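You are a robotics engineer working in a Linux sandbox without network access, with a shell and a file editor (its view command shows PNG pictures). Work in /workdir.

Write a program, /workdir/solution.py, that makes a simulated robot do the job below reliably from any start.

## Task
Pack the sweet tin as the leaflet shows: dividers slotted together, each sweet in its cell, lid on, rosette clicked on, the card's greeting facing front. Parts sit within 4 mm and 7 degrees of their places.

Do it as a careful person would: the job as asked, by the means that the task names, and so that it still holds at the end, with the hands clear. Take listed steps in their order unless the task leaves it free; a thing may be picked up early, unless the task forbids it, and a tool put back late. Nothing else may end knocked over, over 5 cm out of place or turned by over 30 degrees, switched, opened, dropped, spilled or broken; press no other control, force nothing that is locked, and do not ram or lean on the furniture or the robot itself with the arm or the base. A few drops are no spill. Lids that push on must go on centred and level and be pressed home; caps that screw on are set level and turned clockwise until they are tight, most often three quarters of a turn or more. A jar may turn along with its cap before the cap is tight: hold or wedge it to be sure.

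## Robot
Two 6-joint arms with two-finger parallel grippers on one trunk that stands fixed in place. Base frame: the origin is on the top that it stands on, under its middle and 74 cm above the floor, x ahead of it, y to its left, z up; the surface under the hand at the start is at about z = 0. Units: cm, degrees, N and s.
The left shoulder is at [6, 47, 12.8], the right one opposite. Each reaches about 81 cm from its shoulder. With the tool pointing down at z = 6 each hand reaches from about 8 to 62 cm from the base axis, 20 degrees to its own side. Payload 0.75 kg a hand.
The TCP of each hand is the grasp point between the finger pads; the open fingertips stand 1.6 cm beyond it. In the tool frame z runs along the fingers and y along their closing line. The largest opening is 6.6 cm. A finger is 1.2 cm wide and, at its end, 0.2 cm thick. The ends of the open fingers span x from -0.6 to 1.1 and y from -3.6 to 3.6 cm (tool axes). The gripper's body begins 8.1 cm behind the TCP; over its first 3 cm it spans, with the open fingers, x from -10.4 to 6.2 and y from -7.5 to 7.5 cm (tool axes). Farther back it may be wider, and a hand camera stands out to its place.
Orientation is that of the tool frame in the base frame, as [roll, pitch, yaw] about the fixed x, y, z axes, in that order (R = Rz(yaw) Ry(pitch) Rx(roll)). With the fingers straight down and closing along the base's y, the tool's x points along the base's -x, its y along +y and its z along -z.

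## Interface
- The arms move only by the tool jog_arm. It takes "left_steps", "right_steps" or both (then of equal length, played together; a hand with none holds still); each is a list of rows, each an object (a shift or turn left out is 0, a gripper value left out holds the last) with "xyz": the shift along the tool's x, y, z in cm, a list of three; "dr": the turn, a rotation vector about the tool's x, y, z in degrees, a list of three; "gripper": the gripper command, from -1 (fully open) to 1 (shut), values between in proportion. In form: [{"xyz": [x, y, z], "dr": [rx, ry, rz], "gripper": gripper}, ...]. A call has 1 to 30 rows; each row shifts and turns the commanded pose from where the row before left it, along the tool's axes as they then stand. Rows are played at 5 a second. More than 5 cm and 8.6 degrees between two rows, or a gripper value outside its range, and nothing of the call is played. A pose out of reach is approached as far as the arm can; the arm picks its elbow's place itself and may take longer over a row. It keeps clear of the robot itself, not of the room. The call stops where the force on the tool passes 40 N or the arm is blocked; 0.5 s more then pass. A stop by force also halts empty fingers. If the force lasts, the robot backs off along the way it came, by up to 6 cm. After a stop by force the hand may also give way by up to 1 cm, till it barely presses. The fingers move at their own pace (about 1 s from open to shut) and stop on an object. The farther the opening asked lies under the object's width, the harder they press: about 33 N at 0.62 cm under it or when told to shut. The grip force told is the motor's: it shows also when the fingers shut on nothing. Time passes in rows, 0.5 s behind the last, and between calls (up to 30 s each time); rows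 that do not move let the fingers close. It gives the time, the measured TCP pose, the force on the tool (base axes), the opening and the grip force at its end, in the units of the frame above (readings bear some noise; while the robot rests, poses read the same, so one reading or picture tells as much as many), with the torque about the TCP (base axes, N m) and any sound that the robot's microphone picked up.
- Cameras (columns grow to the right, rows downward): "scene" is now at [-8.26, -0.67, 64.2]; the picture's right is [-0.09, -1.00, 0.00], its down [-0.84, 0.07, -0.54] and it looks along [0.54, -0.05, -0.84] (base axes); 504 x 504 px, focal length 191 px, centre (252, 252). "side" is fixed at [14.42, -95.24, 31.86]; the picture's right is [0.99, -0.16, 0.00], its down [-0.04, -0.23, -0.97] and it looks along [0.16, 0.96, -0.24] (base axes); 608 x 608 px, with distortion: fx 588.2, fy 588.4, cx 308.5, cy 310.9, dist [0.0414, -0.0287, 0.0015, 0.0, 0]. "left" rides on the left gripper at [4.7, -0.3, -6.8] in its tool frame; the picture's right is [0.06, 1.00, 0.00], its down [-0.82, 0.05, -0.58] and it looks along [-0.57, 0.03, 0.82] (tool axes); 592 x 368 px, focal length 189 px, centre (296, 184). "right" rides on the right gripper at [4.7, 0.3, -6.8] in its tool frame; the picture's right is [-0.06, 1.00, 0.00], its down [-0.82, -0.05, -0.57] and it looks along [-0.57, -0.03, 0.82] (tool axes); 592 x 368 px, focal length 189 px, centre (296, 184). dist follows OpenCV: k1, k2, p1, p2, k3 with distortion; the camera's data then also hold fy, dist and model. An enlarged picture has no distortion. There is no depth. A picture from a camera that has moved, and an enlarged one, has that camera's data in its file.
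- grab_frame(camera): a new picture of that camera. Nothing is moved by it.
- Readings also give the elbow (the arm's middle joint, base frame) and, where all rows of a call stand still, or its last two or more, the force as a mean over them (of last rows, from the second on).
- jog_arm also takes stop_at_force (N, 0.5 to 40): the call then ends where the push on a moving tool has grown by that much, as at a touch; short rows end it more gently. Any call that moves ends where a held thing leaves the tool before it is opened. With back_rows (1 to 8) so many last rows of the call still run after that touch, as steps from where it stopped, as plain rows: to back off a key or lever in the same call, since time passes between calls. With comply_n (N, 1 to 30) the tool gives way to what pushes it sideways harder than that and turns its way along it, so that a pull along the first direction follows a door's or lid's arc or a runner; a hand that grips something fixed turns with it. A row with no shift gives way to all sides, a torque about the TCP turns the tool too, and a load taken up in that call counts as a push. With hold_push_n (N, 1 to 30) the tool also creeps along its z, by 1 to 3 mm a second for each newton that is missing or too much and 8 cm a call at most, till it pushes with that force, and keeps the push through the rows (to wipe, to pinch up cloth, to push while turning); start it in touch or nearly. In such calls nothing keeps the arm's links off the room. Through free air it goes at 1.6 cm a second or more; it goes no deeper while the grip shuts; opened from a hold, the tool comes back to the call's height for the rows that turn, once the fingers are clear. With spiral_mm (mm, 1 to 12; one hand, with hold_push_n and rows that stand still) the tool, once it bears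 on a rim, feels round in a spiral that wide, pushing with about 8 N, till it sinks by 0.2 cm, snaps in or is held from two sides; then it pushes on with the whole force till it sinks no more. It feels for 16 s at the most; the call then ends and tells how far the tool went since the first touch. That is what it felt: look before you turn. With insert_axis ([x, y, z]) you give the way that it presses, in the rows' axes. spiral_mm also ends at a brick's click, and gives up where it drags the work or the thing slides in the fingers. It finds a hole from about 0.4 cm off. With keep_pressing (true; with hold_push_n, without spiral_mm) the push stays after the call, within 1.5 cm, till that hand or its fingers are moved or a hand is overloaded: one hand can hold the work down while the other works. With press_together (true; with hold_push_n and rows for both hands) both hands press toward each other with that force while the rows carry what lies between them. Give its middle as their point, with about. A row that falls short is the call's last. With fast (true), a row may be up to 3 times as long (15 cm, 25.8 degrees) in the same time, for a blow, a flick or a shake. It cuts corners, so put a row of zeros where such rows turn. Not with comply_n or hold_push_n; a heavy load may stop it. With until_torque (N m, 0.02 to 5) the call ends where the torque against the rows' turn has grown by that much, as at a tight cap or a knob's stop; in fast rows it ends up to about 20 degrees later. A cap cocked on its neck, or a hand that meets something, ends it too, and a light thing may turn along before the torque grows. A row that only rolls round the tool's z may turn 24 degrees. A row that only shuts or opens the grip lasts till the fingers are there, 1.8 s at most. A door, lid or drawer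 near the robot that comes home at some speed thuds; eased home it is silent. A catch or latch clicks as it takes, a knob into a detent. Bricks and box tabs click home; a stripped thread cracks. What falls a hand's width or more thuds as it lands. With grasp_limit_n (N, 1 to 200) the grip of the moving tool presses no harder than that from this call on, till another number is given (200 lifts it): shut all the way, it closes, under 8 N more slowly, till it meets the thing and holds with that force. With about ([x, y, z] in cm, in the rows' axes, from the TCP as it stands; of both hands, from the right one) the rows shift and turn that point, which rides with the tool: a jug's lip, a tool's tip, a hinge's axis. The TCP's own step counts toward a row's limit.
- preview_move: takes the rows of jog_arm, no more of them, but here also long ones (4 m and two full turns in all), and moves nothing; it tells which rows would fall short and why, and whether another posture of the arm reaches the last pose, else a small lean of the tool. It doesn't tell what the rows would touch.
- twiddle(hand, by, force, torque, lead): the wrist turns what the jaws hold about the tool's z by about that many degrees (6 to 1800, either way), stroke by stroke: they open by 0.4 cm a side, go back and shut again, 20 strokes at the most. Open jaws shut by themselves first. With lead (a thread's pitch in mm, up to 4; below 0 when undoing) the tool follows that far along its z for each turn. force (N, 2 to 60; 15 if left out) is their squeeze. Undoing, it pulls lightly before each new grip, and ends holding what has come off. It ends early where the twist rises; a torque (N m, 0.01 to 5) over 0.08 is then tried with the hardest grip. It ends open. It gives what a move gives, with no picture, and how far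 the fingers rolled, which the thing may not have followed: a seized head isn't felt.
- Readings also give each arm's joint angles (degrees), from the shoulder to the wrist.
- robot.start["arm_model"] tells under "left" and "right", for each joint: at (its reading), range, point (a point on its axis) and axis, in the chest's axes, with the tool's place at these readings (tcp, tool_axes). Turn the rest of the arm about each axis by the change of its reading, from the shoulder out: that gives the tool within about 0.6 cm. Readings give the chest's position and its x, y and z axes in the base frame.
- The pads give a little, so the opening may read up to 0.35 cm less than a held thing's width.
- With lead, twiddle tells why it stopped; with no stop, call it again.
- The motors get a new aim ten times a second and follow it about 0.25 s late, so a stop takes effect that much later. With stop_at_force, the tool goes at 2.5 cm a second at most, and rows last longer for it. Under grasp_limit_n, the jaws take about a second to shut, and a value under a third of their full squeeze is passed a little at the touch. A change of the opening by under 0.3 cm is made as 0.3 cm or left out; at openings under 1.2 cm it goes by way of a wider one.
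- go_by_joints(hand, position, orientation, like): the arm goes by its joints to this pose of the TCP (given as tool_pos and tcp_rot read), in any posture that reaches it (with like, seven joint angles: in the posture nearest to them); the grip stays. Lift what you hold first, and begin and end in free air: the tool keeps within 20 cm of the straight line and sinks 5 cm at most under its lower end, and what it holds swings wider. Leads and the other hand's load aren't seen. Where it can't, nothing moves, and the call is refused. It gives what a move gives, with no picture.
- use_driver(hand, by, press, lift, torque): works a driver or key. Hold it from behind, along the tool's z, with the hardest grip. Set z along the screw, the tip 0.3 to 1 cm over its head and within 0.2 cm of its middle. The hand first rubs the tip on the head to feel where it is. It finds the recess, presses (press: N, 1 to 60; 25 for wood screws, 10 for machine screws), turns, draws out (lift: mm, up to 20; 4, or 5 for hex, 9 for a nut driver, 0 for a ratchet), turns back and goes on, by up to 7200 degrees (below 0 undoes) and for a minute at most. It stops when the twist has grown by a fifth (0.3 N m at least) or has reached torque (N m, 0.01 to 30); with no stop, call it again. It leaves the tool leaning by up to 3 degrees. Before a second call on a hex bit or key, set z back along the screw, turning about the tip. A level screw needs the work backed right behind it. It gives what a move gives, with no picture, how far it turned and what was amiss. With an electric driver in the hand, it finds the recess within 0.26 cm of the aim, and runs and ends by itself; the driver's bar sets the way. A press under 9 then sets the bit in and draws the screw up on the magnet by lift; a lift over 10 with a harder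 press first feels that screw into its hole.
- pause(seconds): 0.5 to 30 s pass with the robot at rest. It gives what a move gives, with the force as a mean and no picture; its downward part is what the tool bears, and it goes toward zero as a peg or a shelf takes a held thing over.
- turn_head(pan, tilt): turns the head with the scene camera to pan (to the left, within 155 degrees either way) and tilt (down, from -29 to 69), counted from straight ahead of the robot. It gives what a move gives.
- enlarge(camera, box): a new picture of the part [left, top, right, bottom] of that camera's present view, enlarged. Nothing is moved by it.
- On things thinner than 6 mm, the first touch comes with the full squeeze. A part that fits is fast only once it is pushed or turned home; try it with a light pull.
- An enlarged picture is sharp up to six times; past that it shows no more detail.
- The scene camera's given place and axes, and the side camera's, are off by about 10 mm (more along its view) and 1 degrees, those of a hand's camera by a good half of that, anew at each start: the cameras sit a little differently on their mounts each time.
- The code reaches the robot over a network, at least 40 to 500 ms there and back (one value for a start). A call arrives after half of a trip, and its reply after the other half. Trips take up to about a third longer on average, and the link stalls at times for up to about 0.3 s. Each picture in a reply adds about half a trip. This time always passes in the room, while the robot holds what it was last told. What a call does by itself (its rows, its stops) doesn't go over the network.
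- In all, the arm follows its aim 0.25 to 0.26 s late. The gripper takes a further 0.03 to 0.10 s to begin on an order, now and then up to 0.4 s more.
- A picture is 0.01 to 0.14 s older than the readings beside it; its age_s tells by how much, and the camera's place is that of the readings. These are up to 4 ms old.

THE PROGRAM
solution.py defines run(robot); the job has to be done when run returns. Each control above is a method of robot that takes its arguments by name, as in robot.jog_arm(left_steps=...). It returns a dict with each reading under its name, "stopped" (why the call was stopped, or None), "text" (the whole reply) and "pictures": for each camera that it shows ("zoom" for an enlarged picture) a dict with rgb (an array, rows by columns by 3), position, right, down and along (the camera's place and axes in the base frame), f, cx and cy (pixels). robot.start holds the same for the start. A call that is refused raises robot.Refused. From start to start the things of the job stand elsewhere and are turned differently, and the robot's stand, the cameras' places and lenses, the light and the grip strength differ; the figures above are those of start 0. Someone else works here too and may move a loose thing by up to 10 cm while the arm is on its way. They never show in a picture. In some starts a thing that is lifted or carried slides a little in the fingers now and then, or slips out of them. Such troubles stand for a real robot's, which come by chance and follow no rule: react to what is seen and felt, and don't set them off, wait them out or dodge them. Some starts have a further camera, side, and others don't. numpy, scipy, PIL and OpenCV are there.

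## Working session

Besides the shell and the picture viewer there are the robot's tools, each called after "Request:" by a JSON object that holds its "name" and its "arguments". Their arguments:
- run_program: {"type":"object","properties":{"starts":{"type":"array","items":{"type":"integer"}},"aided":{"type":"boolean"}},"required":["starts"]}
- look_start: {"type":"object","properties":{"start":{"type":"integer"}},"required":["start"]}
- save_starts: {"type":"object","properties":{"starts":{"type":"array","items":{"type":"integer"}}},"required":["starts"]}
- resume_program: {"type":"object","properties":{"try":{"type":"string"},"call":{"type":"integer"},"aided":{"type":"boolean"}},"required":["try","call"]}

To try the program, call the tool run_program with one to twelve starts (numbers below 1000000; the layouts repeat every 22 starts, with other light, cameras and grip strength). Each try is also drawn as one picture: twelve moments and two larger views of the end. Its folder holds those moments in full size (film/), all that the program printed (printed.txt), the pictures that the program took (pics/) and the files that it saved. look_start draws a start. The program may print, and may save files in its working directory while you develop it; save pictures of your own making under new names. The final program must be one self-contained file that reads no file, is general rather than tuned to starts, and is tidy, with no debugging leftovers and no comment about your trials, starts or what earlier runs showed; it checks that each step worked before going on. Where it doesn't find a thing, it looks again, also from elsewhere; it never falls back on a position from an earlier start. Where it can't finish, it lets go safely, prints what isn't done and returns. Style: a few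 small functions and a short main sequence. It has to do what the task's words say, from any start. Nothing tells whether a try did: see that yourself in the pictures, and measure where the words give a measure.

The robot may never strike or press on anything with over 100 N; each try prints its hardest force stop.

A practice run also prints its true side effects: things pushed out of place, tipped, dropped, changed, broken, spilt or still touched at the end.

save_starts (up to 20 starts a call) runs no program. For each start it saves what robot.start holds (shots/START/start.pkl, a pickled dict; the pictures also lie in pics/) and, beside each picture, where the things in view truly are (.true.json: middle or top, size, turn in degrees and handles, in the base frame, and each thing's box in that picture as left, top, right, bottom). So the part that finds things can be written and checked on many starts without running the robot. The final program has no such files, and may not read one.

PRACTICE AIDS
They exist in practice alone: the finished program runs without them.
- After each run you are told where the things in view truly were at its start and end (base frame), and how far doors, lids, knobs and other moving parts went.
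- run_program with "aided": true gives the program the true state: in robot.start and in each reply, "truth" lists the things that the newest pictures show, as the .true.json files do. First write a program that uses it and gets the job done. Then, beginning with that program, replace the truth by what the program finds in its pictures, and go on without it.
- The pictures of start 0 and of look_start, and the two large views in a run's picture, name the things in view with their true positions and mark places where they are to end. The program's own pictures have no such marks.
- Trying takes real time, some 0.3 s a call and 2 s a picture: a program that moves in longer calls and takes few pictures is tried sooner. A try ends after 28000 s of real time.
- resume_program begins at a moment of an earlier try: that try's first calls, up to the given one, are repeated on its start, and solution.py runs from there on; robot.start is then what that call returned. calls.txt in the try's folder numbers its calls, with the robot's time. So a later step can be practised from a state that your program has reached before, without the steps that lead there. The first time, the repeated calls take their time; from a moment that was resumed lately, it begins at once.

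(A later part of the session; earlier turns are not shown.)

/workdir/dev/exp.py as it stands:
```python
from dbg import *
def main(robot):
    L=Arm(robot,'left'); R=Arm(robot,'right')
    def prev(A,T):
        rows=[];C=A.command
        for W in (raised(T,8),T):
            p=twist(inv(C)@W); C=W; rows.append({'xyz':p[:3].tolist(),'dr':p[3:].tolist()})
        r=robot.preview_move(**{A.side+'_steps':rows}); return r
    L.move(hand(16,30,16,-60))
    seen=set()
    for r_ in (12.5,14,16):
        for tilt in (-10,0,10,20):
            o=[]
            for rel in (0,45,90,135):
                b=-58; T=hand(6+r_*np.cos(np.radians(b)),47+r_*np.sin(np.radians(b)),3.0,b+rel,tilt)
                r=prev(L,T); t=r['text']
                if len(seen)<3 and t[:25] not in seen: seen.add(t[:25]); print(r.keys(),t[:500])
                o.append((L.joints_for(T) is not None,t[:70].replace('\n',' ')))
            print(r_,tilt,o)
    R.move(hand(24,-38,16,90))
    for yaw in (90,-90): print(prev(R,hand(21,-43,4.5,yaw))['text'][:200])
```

```bash
cd /workdir && ls -la . src dev && cat build.py && cat solution.py && wc -l src/*.py
```

```text
.:
total 1512
drwxr-xr-x 10 agent agent    4096 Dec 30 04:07 .
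drwxr-xr-x 22 root  root     4096 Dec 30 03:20 ..
drwxr-xr-x  2 agent agent    4096 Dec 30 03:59 __pycache__
-rw-r--r--  1 agent agent     135 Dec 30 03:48 build.py
-rw-r--r--  1 agent agent 1410826 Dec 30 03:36 cal.pkl
drwxr-xr-x  3 agent agent    4096 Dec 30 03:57 dev
-rw-r--r--  1 agent agent     459 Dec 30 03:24 mont.py
drwxr-xr-x  2 agent agent    4096 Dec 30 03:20 pics
-rw-r--r--  1 agent agent     814 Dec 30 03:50 plot.py
drwxr-xr-x 21 agent agent    4096 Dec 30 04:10 runs
drwxr-xr-x 24 agent agent    4096 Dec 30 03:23 shots
-rw-r--r--  1 agent agent     166 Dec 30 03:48 solution.py
drwxr-xr-x  2 agent agent    4096 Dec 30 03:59 src
drwxr-xr-x  3 agent agent    4096 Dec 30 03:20 start0
-rw-r--r--  1 agent agent    1167 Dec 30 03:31 t1.py
-rw-r--r--  1 agent agent     629 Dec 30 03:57 t10.py
-rw-r--r--  1 agent agent     593 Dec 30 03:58 t11.py
-rw-r--r--  1 agent agent     385 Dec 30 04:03 t12.py
-rw-r--r--  1 agent agent     375 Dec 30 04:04 t13.py
-rw-r--r--  1 agent agent    2550 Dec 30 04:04 t14.py
-rw-r--r--  1 agent agent     599 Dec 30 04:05 t15.py
-rw-r--r--  1 agent agent    1459 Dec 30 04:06 t16.py
-rw-r--r--  1 agent agent    1351 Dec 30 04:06 t17.py
-rw-r--r--  1 agent agent     928 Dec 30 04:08 t18.py
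-rw-r--r--  1 agent agent    1835 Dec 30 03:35 t2.py
-rw-r--r--  1 agent agent    1309 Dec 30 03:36 t3.py
-rw-r--r--  1 agent agent    1623 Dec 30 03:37 t4.py
-rw-r--r--  1 agent agent    1861 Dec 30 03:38 t5.py
-rw-r--r--  1 agent agent    2371 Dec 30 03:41 t6.py
-rw-r--r--  1 agent agent    1549 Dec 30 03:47 t7.py
-rw-r--r--  1 agent agent     753 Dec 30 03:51 t8.py
-rw-r--r--  1 agent agent    1153 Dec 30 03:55 t9.py
drwxr-xr-x  2 agent agent    4096 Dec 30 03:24 v

dev:
total 60
drwxr-xr-x  3 agent agent  4096 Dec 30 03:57 .
drwxr-xr-x 10 agent agent  4096 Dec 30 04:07 ..
drwxr-xr-x  2 agent agent  4096 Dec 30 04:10 __pycache__
-rw-r--r--  1 agent agent  3983 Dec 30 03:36 base.py
-rw-r--r--  1 agent agent  3409 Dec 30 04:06 dbg.py
-rw-r--r--  1 agent agent   938 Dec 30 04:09 exp.py
-rw-r--r--  1 agent agent  6362 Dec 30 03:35 fit.py
-rw-r--r--  1 agent agent 27490 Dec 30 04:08 sol.py

src:
total 44
drwxr-xr-x  2 agent agent 4096 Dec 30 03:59 .
drwxr-xr-x 10 agent agent 4096 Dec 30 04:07 ..
-rw-r--r--  1 agent agent 1703 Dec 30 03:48 a_geometry.py
-rw-r--r--  1 agent agent 7475 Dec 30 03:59 b_arm.py
-rw-r--r--  1 agent agent 8768 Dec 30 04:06 c_vision.py
-rw-r--r--  1 agent agent 5698 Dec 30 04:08 d_things.py
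-rw-r--r--  1 agent agent 3846 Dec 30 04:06 e_cameras.py
import glob,sys
src=''.join(open(f).read() for f in sorted(glob.glob('/workdir/src/*.py')))
open('/workdir/dev/sol.py','w').write(src)
import sys; sys.path.insert(0,'/workdir/dev')
from base import Rec
import exp
def run(robot):
    robot=Rec(robot)
    try: exp.main(robot)
    finally: robot.save()
   59 src/a_geometry.py
  154 src/b_arm.py
  177 src/c_vision.py
  148 src/d_things.py
   81 src/e_cameras.py
  619 total
```

```bash
cd /workdir && cat src/a_geometry.py src/b_arm.py
```

```text
import cv2
import numpy as np
from scipy.spatial.transform import Rotation

inv, norm = np.linalg.inv, np.linalg.norm


class Trouble(Exception):
    """A step did not work out."""


# ---------------------------------------------------------------- geometry (cm, degrees)

def pose(x=0., y=0., z=0., rx=0., ry=0., rz=0.):
    T = np.eye(4)
    T[:3, :3] = cv2.Rodrigues(np.radians([rx, ry, rz]).astype(float))[0]
    T[:3, 3] = x, y, z
    return T


def twist(T):
    return np.r_[T[:3, 3], Rotation.from_matrix(T[:3, :3]).as_rotvec(degrees=True)]


def frame(position, axes):
    return pose(*position, *Rotation.from_matrix(axes).as_rotvec(degrees=True))


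def heading(T):
    return np.degrees(np.arctan2(T[1, 0], T[0, 0]))


def wrap(angle, period=360):
    return (angle + period / 2) % period - period / 2


def apply(T, points):
    return np.asarray(points, float) @ T[:3, :3].T + T[:3, 3]


def raised(T, height):
    return pose(z=height) @ T


def hand(x, y, z, yaw=0., tilt=0.):
    """Fingers down, camera looking toward yaw; a tilt swings the fingers to the camera's side."""
    return pose(x, y, z, rz=yaw) @ pose(ry=180 + tilt)


def least_squares(residual, x, spread, scale, rounds=3):
    """Robust Gauss-Newton with a prior of that spread about zero; gives x and its information."""
    x = np.array(x, float)
    for _ in range(rounds):
        r = residual(x)
        J = np.stack([(residual(x + 1e-3 * e) - r) / 1e-3 for e in np.eye(len(x))], 1)
        weight = 1 / (1 + (r / scale) ** 2) ** 2
        information = J.T @ (J * weight[:, None])
        x -= np.linalg.solve(information + np.diag(1 / spread ** 2), J.T @ (r * weight) + x / spread ** 2)
    return x, information


# ---------------------------------------------------------------- arms

JOINTS = [0, 1, 3, 4, 5, 6]
MOUNTS = {'left': pose(4.71, -0.28, -6.85, -28.088, -26.431, 83.65),
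          'right': pose(4.71, 0.28, -6.85, -26.87, -28.525, 90.236)}
FULL_OPENING = 6.6


class Arm:
    """One arm: kinematics with learnt joint offsets, and moves that make up for joint friction."""

    def __init__(self, robot, side):
        self.robot, self.side, self.reply = robot, side, robot.start
        model, chest = robot.start['arm_model'][side], np.array(robot.start['chest position'])
        self.zero = np.array(model['at'])[JOINTS]
        self.limits = np.array(model['range'])[JOINTS]
        self.pivots = np.array(model['point'])[JOINTS] + chest
        self.axes = np.array(model['axis'])[JOINTS]
        self.axes /= norm(self.axes, axis=1)[:, None]
        self.tool_at_zero = frame(model['tcp'] + chest, np.transpose(model['tool_axes']))
        self.shoulder = self.pivots[1]
        self.base, self.offsets, self.mount = np.eye(4), np.zeros(6), MOUNTS[side]
        self.lag_trim, self.camera = np.zeros((3, 6)), Camera(robot, self)
        self.q = self.zero
        self.take(robot.start)
        self.command = self.forward(self.q + self.lag(self.q, np.zeros(6, int)))[0]
        self.camera_bias = (robot.start['pictures'][side]['position']
                            - (self.forward(self.q)[0] @ self.mount)[:3, 3])

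    def forward(self, q):
        """Tool pose and Jacobian for joint angles q."""
        T, axes, pivots = np.eye(4), [], []
        for axis, pivot, turn in zip(self.axes, self.pivots, q - self.zero):
            axes.append(T[:3, :3] @ axis)
            pivots.append(apply(T, pivot))
            link = pose(0, 0, 0, *axis * turn)
            link[:3, 3] = pivot - link[:3, :3] @ pivot
            T = T @ link
        T = T @ self.tool_at_zero
        return T, np.vstack([np.radians(np.cross(axes, T[:3, 3] - pivots)).T, np.transpose(axes)])

    def inverse(self, T, q):
        """Joint angles near q for the tool pose T; None where there are none."""
        for _ in range(25):
            now, J = self.forward(q)
            error = np.r_[T[:3, 3] - now[:3, 3], twist(T @ inv(now))[3:]]
            if abs(error).max() < 2e-3:
                return q
            step = np.linalg.solve(J.T @ J + 1e-5 * np.eye(6), J.T @ error)
            q = q + step * min(1, 20 / abs(step).max())
        return None

    def true_pose(self, q):
        return self.base @ self.forward(q + self.offsets)[0]

    @property
    def tool(self):
        return self.true_pose(self.q)

    def joints_for(self, T):
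        """Joint readings that put the tool at T, with the elbow up; None if out of reach."""
        T = inv(self.base) @ T
        wrist = apply(T, [0, 0, -20]) - self.shoulder
        if norm(wrist) > 59.8:
            return None
        bearing = np.degrees(np.arctan2(wrist[1], wrist[0]))
        roll = wrap(heading(T @ pose(rz=90)) - 90 - bearing)
        sense = np.sign(self.axes[0, 2])
        q = self.inverse(T, np.array([sense * bearing, 15, 70, 0, 95, -sense * roll]))
        if q is None:
            return None
        q = q - self.offsets
        q[5] = wrap(q[5])
        return q if (q > self.limits[:, 0] + 3).all() and (q < self.limits[:, 1] - 3).all() else None

    def lag(self, q, ways):
        """How far the command has to lead each joint that moves in its way (-1, 0 or 1)."""
        reach = norm(self.forward(q)[0][:2, 3] - self.shoulder[:2])
        sag = np.array([0, -0.35 - 0.021 * reach, -0.4, 0, 0, 0])
        friction = np.array([0.13, 0.5 + 0.011 * reach, 0.45, 0.2, 0.22, 0.2])
        trim = np.where(ways == 0, self.lag_trim[[1, -1]].mean(0), self.lag_trim[ways, range(6)])
        return sag + ways * friction + trim

    def take(self, reply):
        """Keeps the readings of a reply."""
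        self.reply = reply
        read = frame(reply[self.side + '_tool_pos'],
                     Rotation.from_euler('xyz', reply[self.side + '_tcp_rot'], degrees=True).as_matrix())
        coarse = np.array(reply[self.side + '_joint angles'])[JOINTS]
        fine = self.inverse(read, coarse)
        self.q = coarse if fine is None else fine
        self.opening = reply[self.side + '_grip_width']

    def jog(self, rows, **options):
        self.take(self.robot.jog_arm(**{self.side + '_steps': rows}, **options))
        if self.reply['stopped']:
            self.command = self.forward(self.q)[0]
            raise Trouble('the %s arm was stopped: %s' % (self.side, self.reply['stopped']))

    def play(self, path):
        """Runs through these joint angles and leaves no joint pulling; gives each joint's last way."""
        ways, mark, commands = np.zeros(6, int), self.q, []
        for q in path:
            moved = abs(q - mark) > 0.025
            ways, mark = np.where(moved, np.sign(q - mark), ways).astype(int), np.where(moved, q, mark)
            commands.append(self.forward(q + self.lag(q, ways))[0])
        commands += commands[-1:] * 3 + [self.forward(path[-1] + self.lag(path[-1], 0 * ways))[0]]
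        rows = []
        for T in commands:
            step = twist(inv(self.command) @ T)
            parts = int(max(norm(step[:3]) / 4.9, norm(step[3:]) / 8.4)) + 1
            for k in range(parts, 0, -1):
                part = twist(inv(self.command) @ T) / k
                rows.append({'xyz': part[:3].tolist(), 'dr': part[3:].tolist()})
                self.command = self.command @ pose(*part)
        for first in range(0, len(rows), 30):
            self.jog(rows[first:first + 30])
        return ways

    def route(self, goal, pace):
        """Joint angles along a sweep round the shoulder to goal, at most pace cm a row."""
        ends = [self.true_pose(q)[:3, 3] - self.shoulder for q in (self.q, goal)]
        polar = np.array([[norm(p[:2]), np.arctan2(p[1], p[0]), p[2]] for p in ends])
        rows = int(1.3 * max(norm(ends[1] - ends[0]) / pace, abs(goal - self.q)[3:].max() / 2 / pace)) + 1
        path = []
        for t in np.arange(1, rows) / rows:
            t -= 0.3 * np.sin(2 * np.pi * t) / (2 * np.pi)
            q = self.q + t * (goal - self.q)
            radius, bearing, height = polar[0] + t * (polar[1] - polar[0])
            T = self.true_pose(q)
            T[:3, 3] = self.shoulder + [radius * np.cos(bearing), radius * np.sin(bearing), height]
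            exact = self.inverse(inv(self.base) @ T, q + self.offsets)
            path.append(q if exact is None else exact - self.offsets)
        return path + [goal]

    def move(self, T, pace=4., within=None, tries=5):
        """Goes to T; with within (cm), in free air, corrects until it is that near."""
        goal = self.joints_for(T)
        if goal is None:
            raise Trouble('the %s hand cannot reach %s' % (self.side, T[:3, 3].round(1)))
        ways = self.play(self.route(goal, pace))
        for _ in range(tries if within else 0):
            self.lag_trim[ways, range(6)] += np.clip(0.5 * (goal - self.q), -0.2, 0.2)
            miss = twist(inv(T) @ self.tool)
            if max(norm(miss[:3]), norm(miss[3:]) / 5) < within:
                break
            ways = self.play([goal])

    def grip(self, opening, force=200):
        """Sets the opening (0 shuts on whatever is between the fingers) and gives what it reads."""
        self.jog([{'gripper': float(1 - 2 * opening / FULL_OPENING)}, {}], grasp_limit_n=force)
        return self.opening
```

```bash
cd /workdir && cat src/c_vision.py
```

```text
# ---------------------------------------------------------------- seeing

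class View:
    """A picture and the place of its camera."""

    def __init__(self, picture, place, gains=1.):
        self.rgb, self.f, self.place = (picture['rgb'] * gains).astype(np.float32), picture['f'], place
        self.centre = np.array([picture['cx'], picture['cy']]) - 0.5
        self.size = np.array(self.rgb.shape[1::-1])

    def project(self, points):
        """Pixels of points given in the camera's frame."""
        return self.centre + self.f * points[..., :2] / np.maximum(points[..., 2:], 0.3)

    def pixels(self, points):
        return self.project(apply(inv(self.place), points))

    def colours(self, pixels):
        pixels = pixels.astype(np.float32)
        return cv2.remap(self.rgb, pixels[..., 0], pixels[..., 1], cv2.INTER_LINEAR)


def read_place(picture):
    return frame(picture['position'], np.transpose([picture['right'], picture['down'], picture['along']]))


def box(xs, ys, zs):
    return np.array([[x, y, z] for x in xs for y in ys for z in zs], float)


def rings(*radii_and_heights):
    turn = np.linspace(0, 2 * np.pi, 28, endpoint=False)
    return np.vstack([np.c_[r * np.cos(turn), r * np.sin(turn), 0 * turn + z] for r, z in radii_and_heights])


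def in_front(points, near=0.8):
    """The corners of a convex body, cut off just before the lens."""
    ahead = points[:, 2] > near
    a, b = points[ahead][:, None], points[~ahead][None]
    cuts = a + (b - a) * (near - a[..., 2:]) / (b[..., 2:] - a[..., 2:])
    return np.vstack([points[ahead], cuts.reshape(-1, 3)])


def outline(view, parts, T, covers=()):
    """Points (in the thing's frame) and outward normals along the silhouette of convex parts at T.

    What lies behind covers (convex bodies in the room) is left out."""
    to_camera = inv(view.place) @ T
    bodies = [apply(to_camera, p) for p in parts] + [apply(inv(view.place), c) for c in covers]
    hulls, points, normals, owners = [], [np.zeros((0, 3))], [np.zeros((0, 2))], []
    for k, corners in enumerate(map(in_front, bodies)):
        if len(corners) < 3:
            continue
        corners = corners[cv2.convexHull(view.project(corners).astype(np.float32), returnPoints=False)[:, 0]]
        start = view.project(corners)
        side = np.roll(start, -1, 0) - start
        length = norm(side, axis=1) + 1e-9
        normal = side[:, ::-1] * [1, -1] / length[:, None]
        hulls.append((k, normal, (start * normal).sum(1)))
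        if k < len(parts):
            run = np.r_[0, np.cumsum(length)]
            at = np.arange(1.5, run[-1], 3)
            e = np.searchsorted(run, at) - 1
            a, b, t = corners[e], np.roll(corners, -1, 0)[e], ((at - run[e]) / length[e])[:, None]
            wa, wb = (1 - t) / a[:, 2:], t / b[:, 2:]
            points.append((a * wa + b * wb) / (wa + wb))
            normals.append(normal[e])
            owners += [k] * len(e)
    points, normals, owners = np.vstack(points), np.vstack(normals), np.array(owners)
    pixels = view.project(points)
    free = ((pixels > 4) & (pixels < view.size - 5)).all(1)
    for k, normal, level in hulls:
        free[free] = (owners[free] == k) | (((pixels + normals)[free] @ normal.T - level).max(1) > 1)
    return apply(inv(to_camera), points[free]), normals[free]


def robot_black(rgb):
    return (rgb.max(-1) < 58) & (np.ptp(rgb, axis=-1) < 11)


def find_edges(view, pixels, normals, colour, reach):
    """How far along each normal that colour ends (NaN if not within reach), and if the robot hides it."""
    steps = np.arange(-reach - 3.5, reach + 3.6, 0.5)
    rgb = view.colours(pixels[:, None] + normals[:, None] * steps[:, None])
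    score, rows = colour(rgb), np.arange(len(pixels))
    fall = np.where((score[:, :-6] > 0) & (score[:, 6:] < 0), score[:, :-6] - score[:, 6:], 0)
    merit = np.minimum(fall, 0.6 * fall.max(1, keepdims=True)) * (1.5 - abs(steps[3:-3]) / (reach + 2))
    at = np.argmax(merit + 0.05 * fall, 1) + 3
    for _ in range(2):
        at = np.clip(at, 4, len(steps) - 5)
        window = rgb[rows[:, None], at[:, None] + np.arange(-4, 5)]
        contrast = window[:, :1] - window[:, -1:]
        share = ((window - window[:, -1:]) * contrast).sum(2) / ((contrast ** 2).sum(2) + 1e-6)
        offset = steps[at] - 2.25 + 0.5 * np.clip(share, 0, 1).sum(1)
        at = np.round(2 * (offset - steps[0])).astype(int)
    found, hidden = fall.max(1) > 0, np.zeros(len(pixels), bool)
    if colour is not finger_black:
        hidden = np.where(found, robot_black(window[:, -1]), robot_black(rgb[:, len(steps) // 2]))
    return np.where(found & ~hidden, offset, np.nan), hidden


class Fit:
    """The pose near guess at which a thing's silhouette lies best on the pictures.

    spread is the doubt about the guess (cm and degrees, in the thing's frame), slack how far (cm)
    edges are looked for at first; quality is the share of the silhouette in sight that was found."""

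    def __init__(self, views, thing, guess, spread, slack=1., covers=()):
        x, spread = np.zeros(6), np.maximum(spread, 1e-3) * 3.
        self.pose, self.quality, self.seen, self.doubt = guess, 0., 0, spread
        for share in (1, 0.6, 0.35, 0.2, 0.1, 0, 0):
            edges, self.seen = [], 0
            for view in views:
                eye = (inv(self.pose) @ view.place)[:3, 3]
                points, normals = outline(view, thing.parts(eye), self.pose, covers)
                used = thing.shows(points)
                if used.any():
                    points, normals = points[used], normals[used]
                    reach = np.clip(round(share * slack * view.f / norm(eye)), 2, 60)
                    pixels = view.pixels(apply(self.pose, points))
                    offset, hidden = find_edges(view, pixels, normals, thing.colour, reach)
                    found = np.isfinite(offset)
                    level = (pixels * normals).sum(1) + offset
                    edges.append((view, points[found], normals[found], level[found], reach / 2))
                    self.seen += (~hidden).sum()
            if sum(len(e[1]) for e in edges) < 8:
                self.quality = 0.
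                return

            def misses(x):
                return np.concatenate([(view.pixels(apply(guess @ pose(*x), points)) * normals).sum(1) - level
                                       for view, points, normals, level, _ in edges])

            scale = np.concatenate([np.full(len(e[1]), e[4]) for e in edges])
            x, information = least_squares(misses, x, spread, scale)
            self.pose = guess @ pose(*x)
        self.edges, self.misses = edges, misses(x)
        self.quality = (abs(self.misses) < 1.3).sum() / self.seen
        self.doubt = np.sqrt(np.diag(inv(information + np.diag(1 / spread ** 2))))


def colour_map(views, colour, middle, half, height, cell):
    """Seen from above, at that height: 1 where that colour shows, -1 where another does, else 0."""
    xs, ys = (np.arange(m - h, m + h, cell) for m, h in zip(middle, half))
    points = np.stack([*np.meshgrid(xs, ys), np.full((len(ys), len(xs)), height)], -1)
    marks = np.zeros(points.shape[:2], np.float32)
    for view in views:
        rgb = view.colours(view.pixels(points))
        shown = ~robot_black(rgb)
        marks[shown] = np.sign(colour(rgb))[shown]
    return points, marks


def search(views, thing, middle, half, avoid=(), cell=0.2, most=8):
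    """Poses in a region, the likeliest first, at which the thing's colour fills its footprint."""
    margin = thing.extent[0] / 2 + 2
    points, marks = colour_map(views, thing.colour, middle, np.add(half, margin), thing.map_height, cell)
    for T, extent in avoid:
        marks[(abs(apply(inv(T), points)[..., :2]) < np.divide(extent, 2)).all(-1)] = -1
    span = np.arange(-int(margin / cell), int(margin / cell) + 1) * cell
    grid = np.stack([*np.meshgrid(span, span), np.zeros((len(span), len(span)))], -1)
    yaws = np.arange(0, 180, 3) if thing.extent[0] != thing.extent[1] else [0]
    scores = []
    for yaw in yaws:
        inside, around = thing.footprint(apply(pose(rz=-yaw), grid))
        kernel = (inside / inside.sum() - around / around.sum()) / 2
        scores.append(cv2.filter2D(marks, -1, kernel.astype(np.float32), borderType=cv2.BORDER_CONSTANT))
    best, turn = np.max(scores, 0), np.argmax(scores, 0)
    best[(abs(points[..., :2] - middle) > half).any(-1)] = 0
    found = []
    while len(found) < most and best.max() > 0.25:
        at = np.unravel_index(best.argmax(), best.shape)
        found.append(pose(*points[at][:2], thing.rest_height, rz=yaws[turn[at]]))
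        best[(abs(apply(inv(found[-1]), points)[..., :2]) < np.maximum(np.divide(thing.extent, 2), 2)).all(-1)] = 0
    return found
```

```bash
cd /workdir && cat src/d_things.py src/e_cameras.py
```

```text
# ---------------------------------------------------------------- the things of the job

TRAY = 0.4


def blend(rgb, *mixes):
    """A score that is above zero for a colour where all these mixes of red, green and blue are."""
    return ((rgb @ np.transpose(mixes).astype(np.float32)).min(-1) - 2) / (rgb.sum(-1) + 30)


def finger_black(rgb):
    return (62 - rgb.max(-1)) / (rgb.max(-1) + 40)


class Thing:
    """Colour and shape of a thing, in a frame at the middle of its underside with x along it."""
    rest_height = 0.

    def shows(self, points):
        """Which points of the silhouette can be told by colour."""
        return np.ones(len(points), bool)

    def footprint(self, points):
        """Where, seen from above, the thing's colour is to be and where not."""
        beyond = (abs(points[..., :2]) - np.divide(self.extent, 2)).max(-1)
        return abs(beyond + 0.15) < 0.3, abs(abs(beyond) - 1.6) < 0.4


class Fingers(Thing):
    colour = staticmethod(finger_black)

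    def __init__(self, opening):
        self.opening = opening

    def parts(self, eye):
        blade = np.array([[1.517, 1.639, -1.6], [0.901, 0.18, 1.6], [0.901, 0, 1.61], [-0.082, 0, 1.59],
                          [-1.545, 0.4, -2.4]]) + [0, self.opening / 2, 0]
        return [blade, blade * [1, -1, 1]]

    def shows(self, points):
        return points[:, 2] > -1.5


class Tin(Thing):
    name, extent, height, floor, wall, map_height = 'tin', (22.6, 17.1), 4.17, 0.2, 0.29, 4.

    @staticmethod
    def colour(rgb):
        return blend(rgb, (1, -1.1, 0), (1, 0, -1.4))

    def parts(self, eye):
        (x, y), walls = np.divide(self.extent, 2), []
        for s in (-1, 1):
            walls += [box([s * x, s * (x - self.wall)], [-y, y], [self.floor * (s * eye[0] < x), self.height]),
                      box([-x, x], [s * y, s * (y - self.wall)], [self.floor * (s * eye[1] < y), self.height])]
        return walls

    def shows(self, points):
        return points[:, 2] > 0.1


class Divider(Thing):
    height, rest_height, map_height = 2.4, TRAY, 2.

    def __init__(self, name, length):
        self.name, self.extent = name, (length, 0.2)

    @staticmethod
    def colour(rgb):
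        return blend(rgb, (0, 0.66, -1), (1, -0.92, 0), (-1, 1.7, 0))

    def parts(self, eye):
        x = self.extent[0] / 2
        return [np.vstack([box([-x, x], [-0.1, 0.1], [0.2, 2.2]), box([0.2 - x, x - 0.2], [-0.1, 0.1], [0, 2.4])])]

    def footprint(self, points):
        beyond, beside = abs(points[..., 0]) - self.extent[0] / 2, abs(points[..., 1])
        return ((beyond < 0) & (beside < 0.25),
                (beyond < 0) & (abs(beside - 1.75) < 0.15) | (abs(beyond - 1.4) < 0.6) & (beside < 1.5))


class Lid(Thing):
    name, rest_height, map_height = 'lid', TRAY, 1.3
    extent, rim, bar, plate, knob, pin, slot = (23.4, 17.9), 1., 0.35, 0.9, 2.6, 3.4, 6.1

    @staticmethod
    def colour(rgb):
        return blend(rgb, (0, 0.62, -1), (-1, 1.7, 0))

    def parts(self, eye):
        (x, y), bars = np.divide(self.extent, 2), []
        for s in (-1, 1):
            bars += [box([s * x, s * (x - self.bar)], [-y, y], [self.rim * (s * eye[0] < x), self.rim]),
                     box([-x, x], [s * y, s * (y - self.bar)], [self.rim * (s * eye[1] < y), self.rim])]
        return bars + [rings((1.1, self.plate), (1.1, self.knob - 0.1), (1., self.knob)),
                       rings((0.3, self.knob), (0.3, self.pin - 0.1), (0.2, self.pin)),
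                       box([-1.8, 1.8], [self.slot - 0.45, self.slot + 0.45], [self.plate, 2.05])]


class Round(Thing):
    """A thing turned about its upright axis, given by pairs of radius and height."""

    def __init__(self, name, profile, mixes, hidden_below=-1.):
        self.name, self.profile, self.mixes, self.hidden_below = name, np.array(profile), mixes, hidden_below
        self.extent, self.height = (2 * self.profile[:, 0].max(),) * 2, self.profile[-1, 1]
        self.rest_height, self.map_height = TRAY, 0.8 * self.height

    def colour(self, rgb):
        return blend(rgb, *self.mixes)

    def parts(self, eye):
        return [rings(*self.profile)]

    def shows(self, points):
        return points[:, 2] > self.hidden_below

    def footprint(self, points):
        beyond = norm(points[..., :2], axis=-1) - self.extent[0] / 2
        return beyond < -0.2, abs(beyond - 1.1) < 0.4


class Card(Thing):
    name, extent, height, rest_height, map_height = 'card', (7., 0.2), 4.3, TRAY, 4.

    @staticmethod
    def colour(rgb):
        return blend(rgb, (1, -0.93, 0), (0.1, -0.72, 1))

    def parts(self, eye):
        return [box(*np.outer(self.extent, [-0.5, 0.5]), [0, self.height])]

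    def footprint(self, points):
        beyond, beside = abs(points[..., 0]) - self.extent[0] / 2, abs(points[..., 1])
        return (beyond < 0) & (beside < 0.3), abs(np.maximum(beyond, beside - 1.3) - 1.6) < 0.4


BALL = [(1.7 * np.cos(a), 1.7 + 1.6 * np.sin(a)) for a in np.radians(np.arange(-15, 90, 15))] + [(0.1, 3.3)]
DRUM = [(1.65, 1.2), (1.65, 2.8), (1.55, 3.05), (1.3, 3.2)]
SWEETS = {'R': Round('carrot barfi', DRUM, [(1, -1.7, 0), (0, 0.85, -1)], 1.6),
          'Y': Round('besan laddoo', BALL, [(1, -1.05, 0), (-1, 1.7, 0), (0, 0.62, -1)], 1.6),
          'G': Round('pista peda', DRUM, [(-1, 0.98, 0), (0, 0.68, -1)], 1.6),
          'W': Round('coconut laddoo', BALL, [(1, -0.91, 0), (0, 1.1, -1), (-0.75, 0, 1)], 1.6)}
ROSETTE = Round('rosette', [(1.6, 0), (1.65, 0.9), (0.5, 1.5)], [(1, -1.15, 0), (0, 0.7, -1)])
TIN, LID, CARD = Tin(), Lid(), Card()
LONG, SHORT = Divider('long divider', 21.8), Divider('short divider', 16.3)
FREE, ON_TABLE = (2, 2, 2, 5, 5, 5), (2, 2, 0, 0, 0, 5)


# ---------------------------------------------------------------- cameras and their calibration

class Camera:
    """The head's camera or, with arm, that hand's."""

    def __init__(self, robot, arm=None):
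        self.robot, self.arm, self.name = robot, arm, arm.side if arm else 'scene'
        self.levelling, self.gains, self.wide = np.eye(4), np.ones(3), None

    def view(self, picture):
        place, arm = read_place(picture), self.arm
        if arm is None:
            return View(picture, self.levelling @ place, self.gains)
        q = arm.inverse(pose(*-arm.camera_bias) @ place @ inv(MOUNTS[arm.side]), arm.q)
        arm.q = arm.q if q is None else q
        return View(picture, arm.tool @ arm.mount, self.gains)

    def look(self):
        self.wide = self.view(self.robot.grab_frame(camera=self.name)['pictures'][self.name])
        return self.wide

    def balance(self, view, tin):
        """Sets the colour gains by the cream floor of the empty tin."""
        floor = apply(tin, box(np.arange(-8, 8, 0.5), np.arange(-5, 5, 0.5), [TIN.floor]))
        rgb = view.colours(view.pixels(floor[None]))[0] / self.gains
        rgb = rgb[(rgb.min(1) > 90) & (rgb.max(1) < 248)]
        if len(rgb) > 30:
            self.gains = np.array([1.01, 1, 0.895]) / np.median(rgb / rgb[:, 1:2], 0)

    def zoom(self, points):
        """An enlarged picture that takes in these points, as they lay in the last wide one."""
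        pixels, size = self.wide.pixels(points), self.wide.size
        low, high = np.clip(pixels.min(0), 0, size), np.clip(pixels.max(0), 0, size)
        span = np.round(size * np.clip(((high - low) / size).max(), 1 / 6, 0.9))
        corner = np.clip(np.round((low + high - span) / 2), 0, size - span)
        reply = self.robot.enlarge(camera=self.name, box=np.r_[corner, corner + span].astype(int).tolist())
        return self.view(reply['pictures']['zoom'])

    def zoom_on(self, thing, T, margin=2.):
        corners = np.vstack(thing.parts(np.zeros(3)))
        return self.zoom(apply(T, box(*np.c_[corners.min(0) - margin, corners.max(0) + margin])))


def best_fit(views, thing, guesses, spread, slack=1., covers=()):
    fits = [Fit(views, thing, guess, spread, slack, covers) for guess in guesses]
    return max(fits, key=lambda fit: fit.quality * min(fit.seen, 40), default=None)


def on_table(T):
    return pose(T[0, 3], T[1, 3], rz=heading(T))


def fit_mount(arm):
    """Finds how the camera sits on the hand from the outline of the fingers."""
    fingers, tool = Fingers(arm.grip(4.3)), np.eye(4)
    views = [arm.camera.look(), arm.camera.zoom(apply(arm.tool, box([-1, 3], [-5, 5], [-1, 2])))]
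    for view in views:
        view.place = MOUNTS[arm.side]
    guesses = [tool] + [pose(*0.6 * step) for step in np.r_[np.eye(3), -np.eye(3)]]
    fit = best_fit(views, fingers, guesses, (0.5, 0.5, 0.5, 0.12, 0.12, 0.12))
    if fit.quality < 0.7:
        raise Trouble('the %s fingers are not to be made out' % arm.side)
    arm.mount = inv(fit.pose) @ MOUNTS[arm.side]


def fit_joint_offsets(arm, tin, sightings):
    """Sets the arm's base and joint offsets so that it sees the tin where it is, from every posture."""
    mount = arm.mount

    def misses(x):
        arm.base = pose(*arm.shoulder) @ pose(x[0], x[1], x[2], rz=x[3]) @ pose(*-arm.shoulder)
        arm.offsets, arm.mount = np.r_[0, x[4:9]], pose(*x[9:]) @ mount
        return np.concatenate([twist(inv(tin) @ arm.true_pose(q) @ arm.mount @ seen) / np.hypot(doubt, floor)
                               for q, seen, doubt in sightings])

    floor = np.array([0.05, 0.05, 0.05, 0.15, 0.15, 0.15])
    spread = np.array([1.5, 1.5, 0.15, 2, 1.5, 1.5, 3, 2, 2, 0.04, 0.04, 0.04, 0.15, 0.15, 0.15])
    x = least_squares(misses, np.zeros(15), spread, 1e3)[0]
    return misses(least_squares(misses, x, spread, 4.)[0])
```

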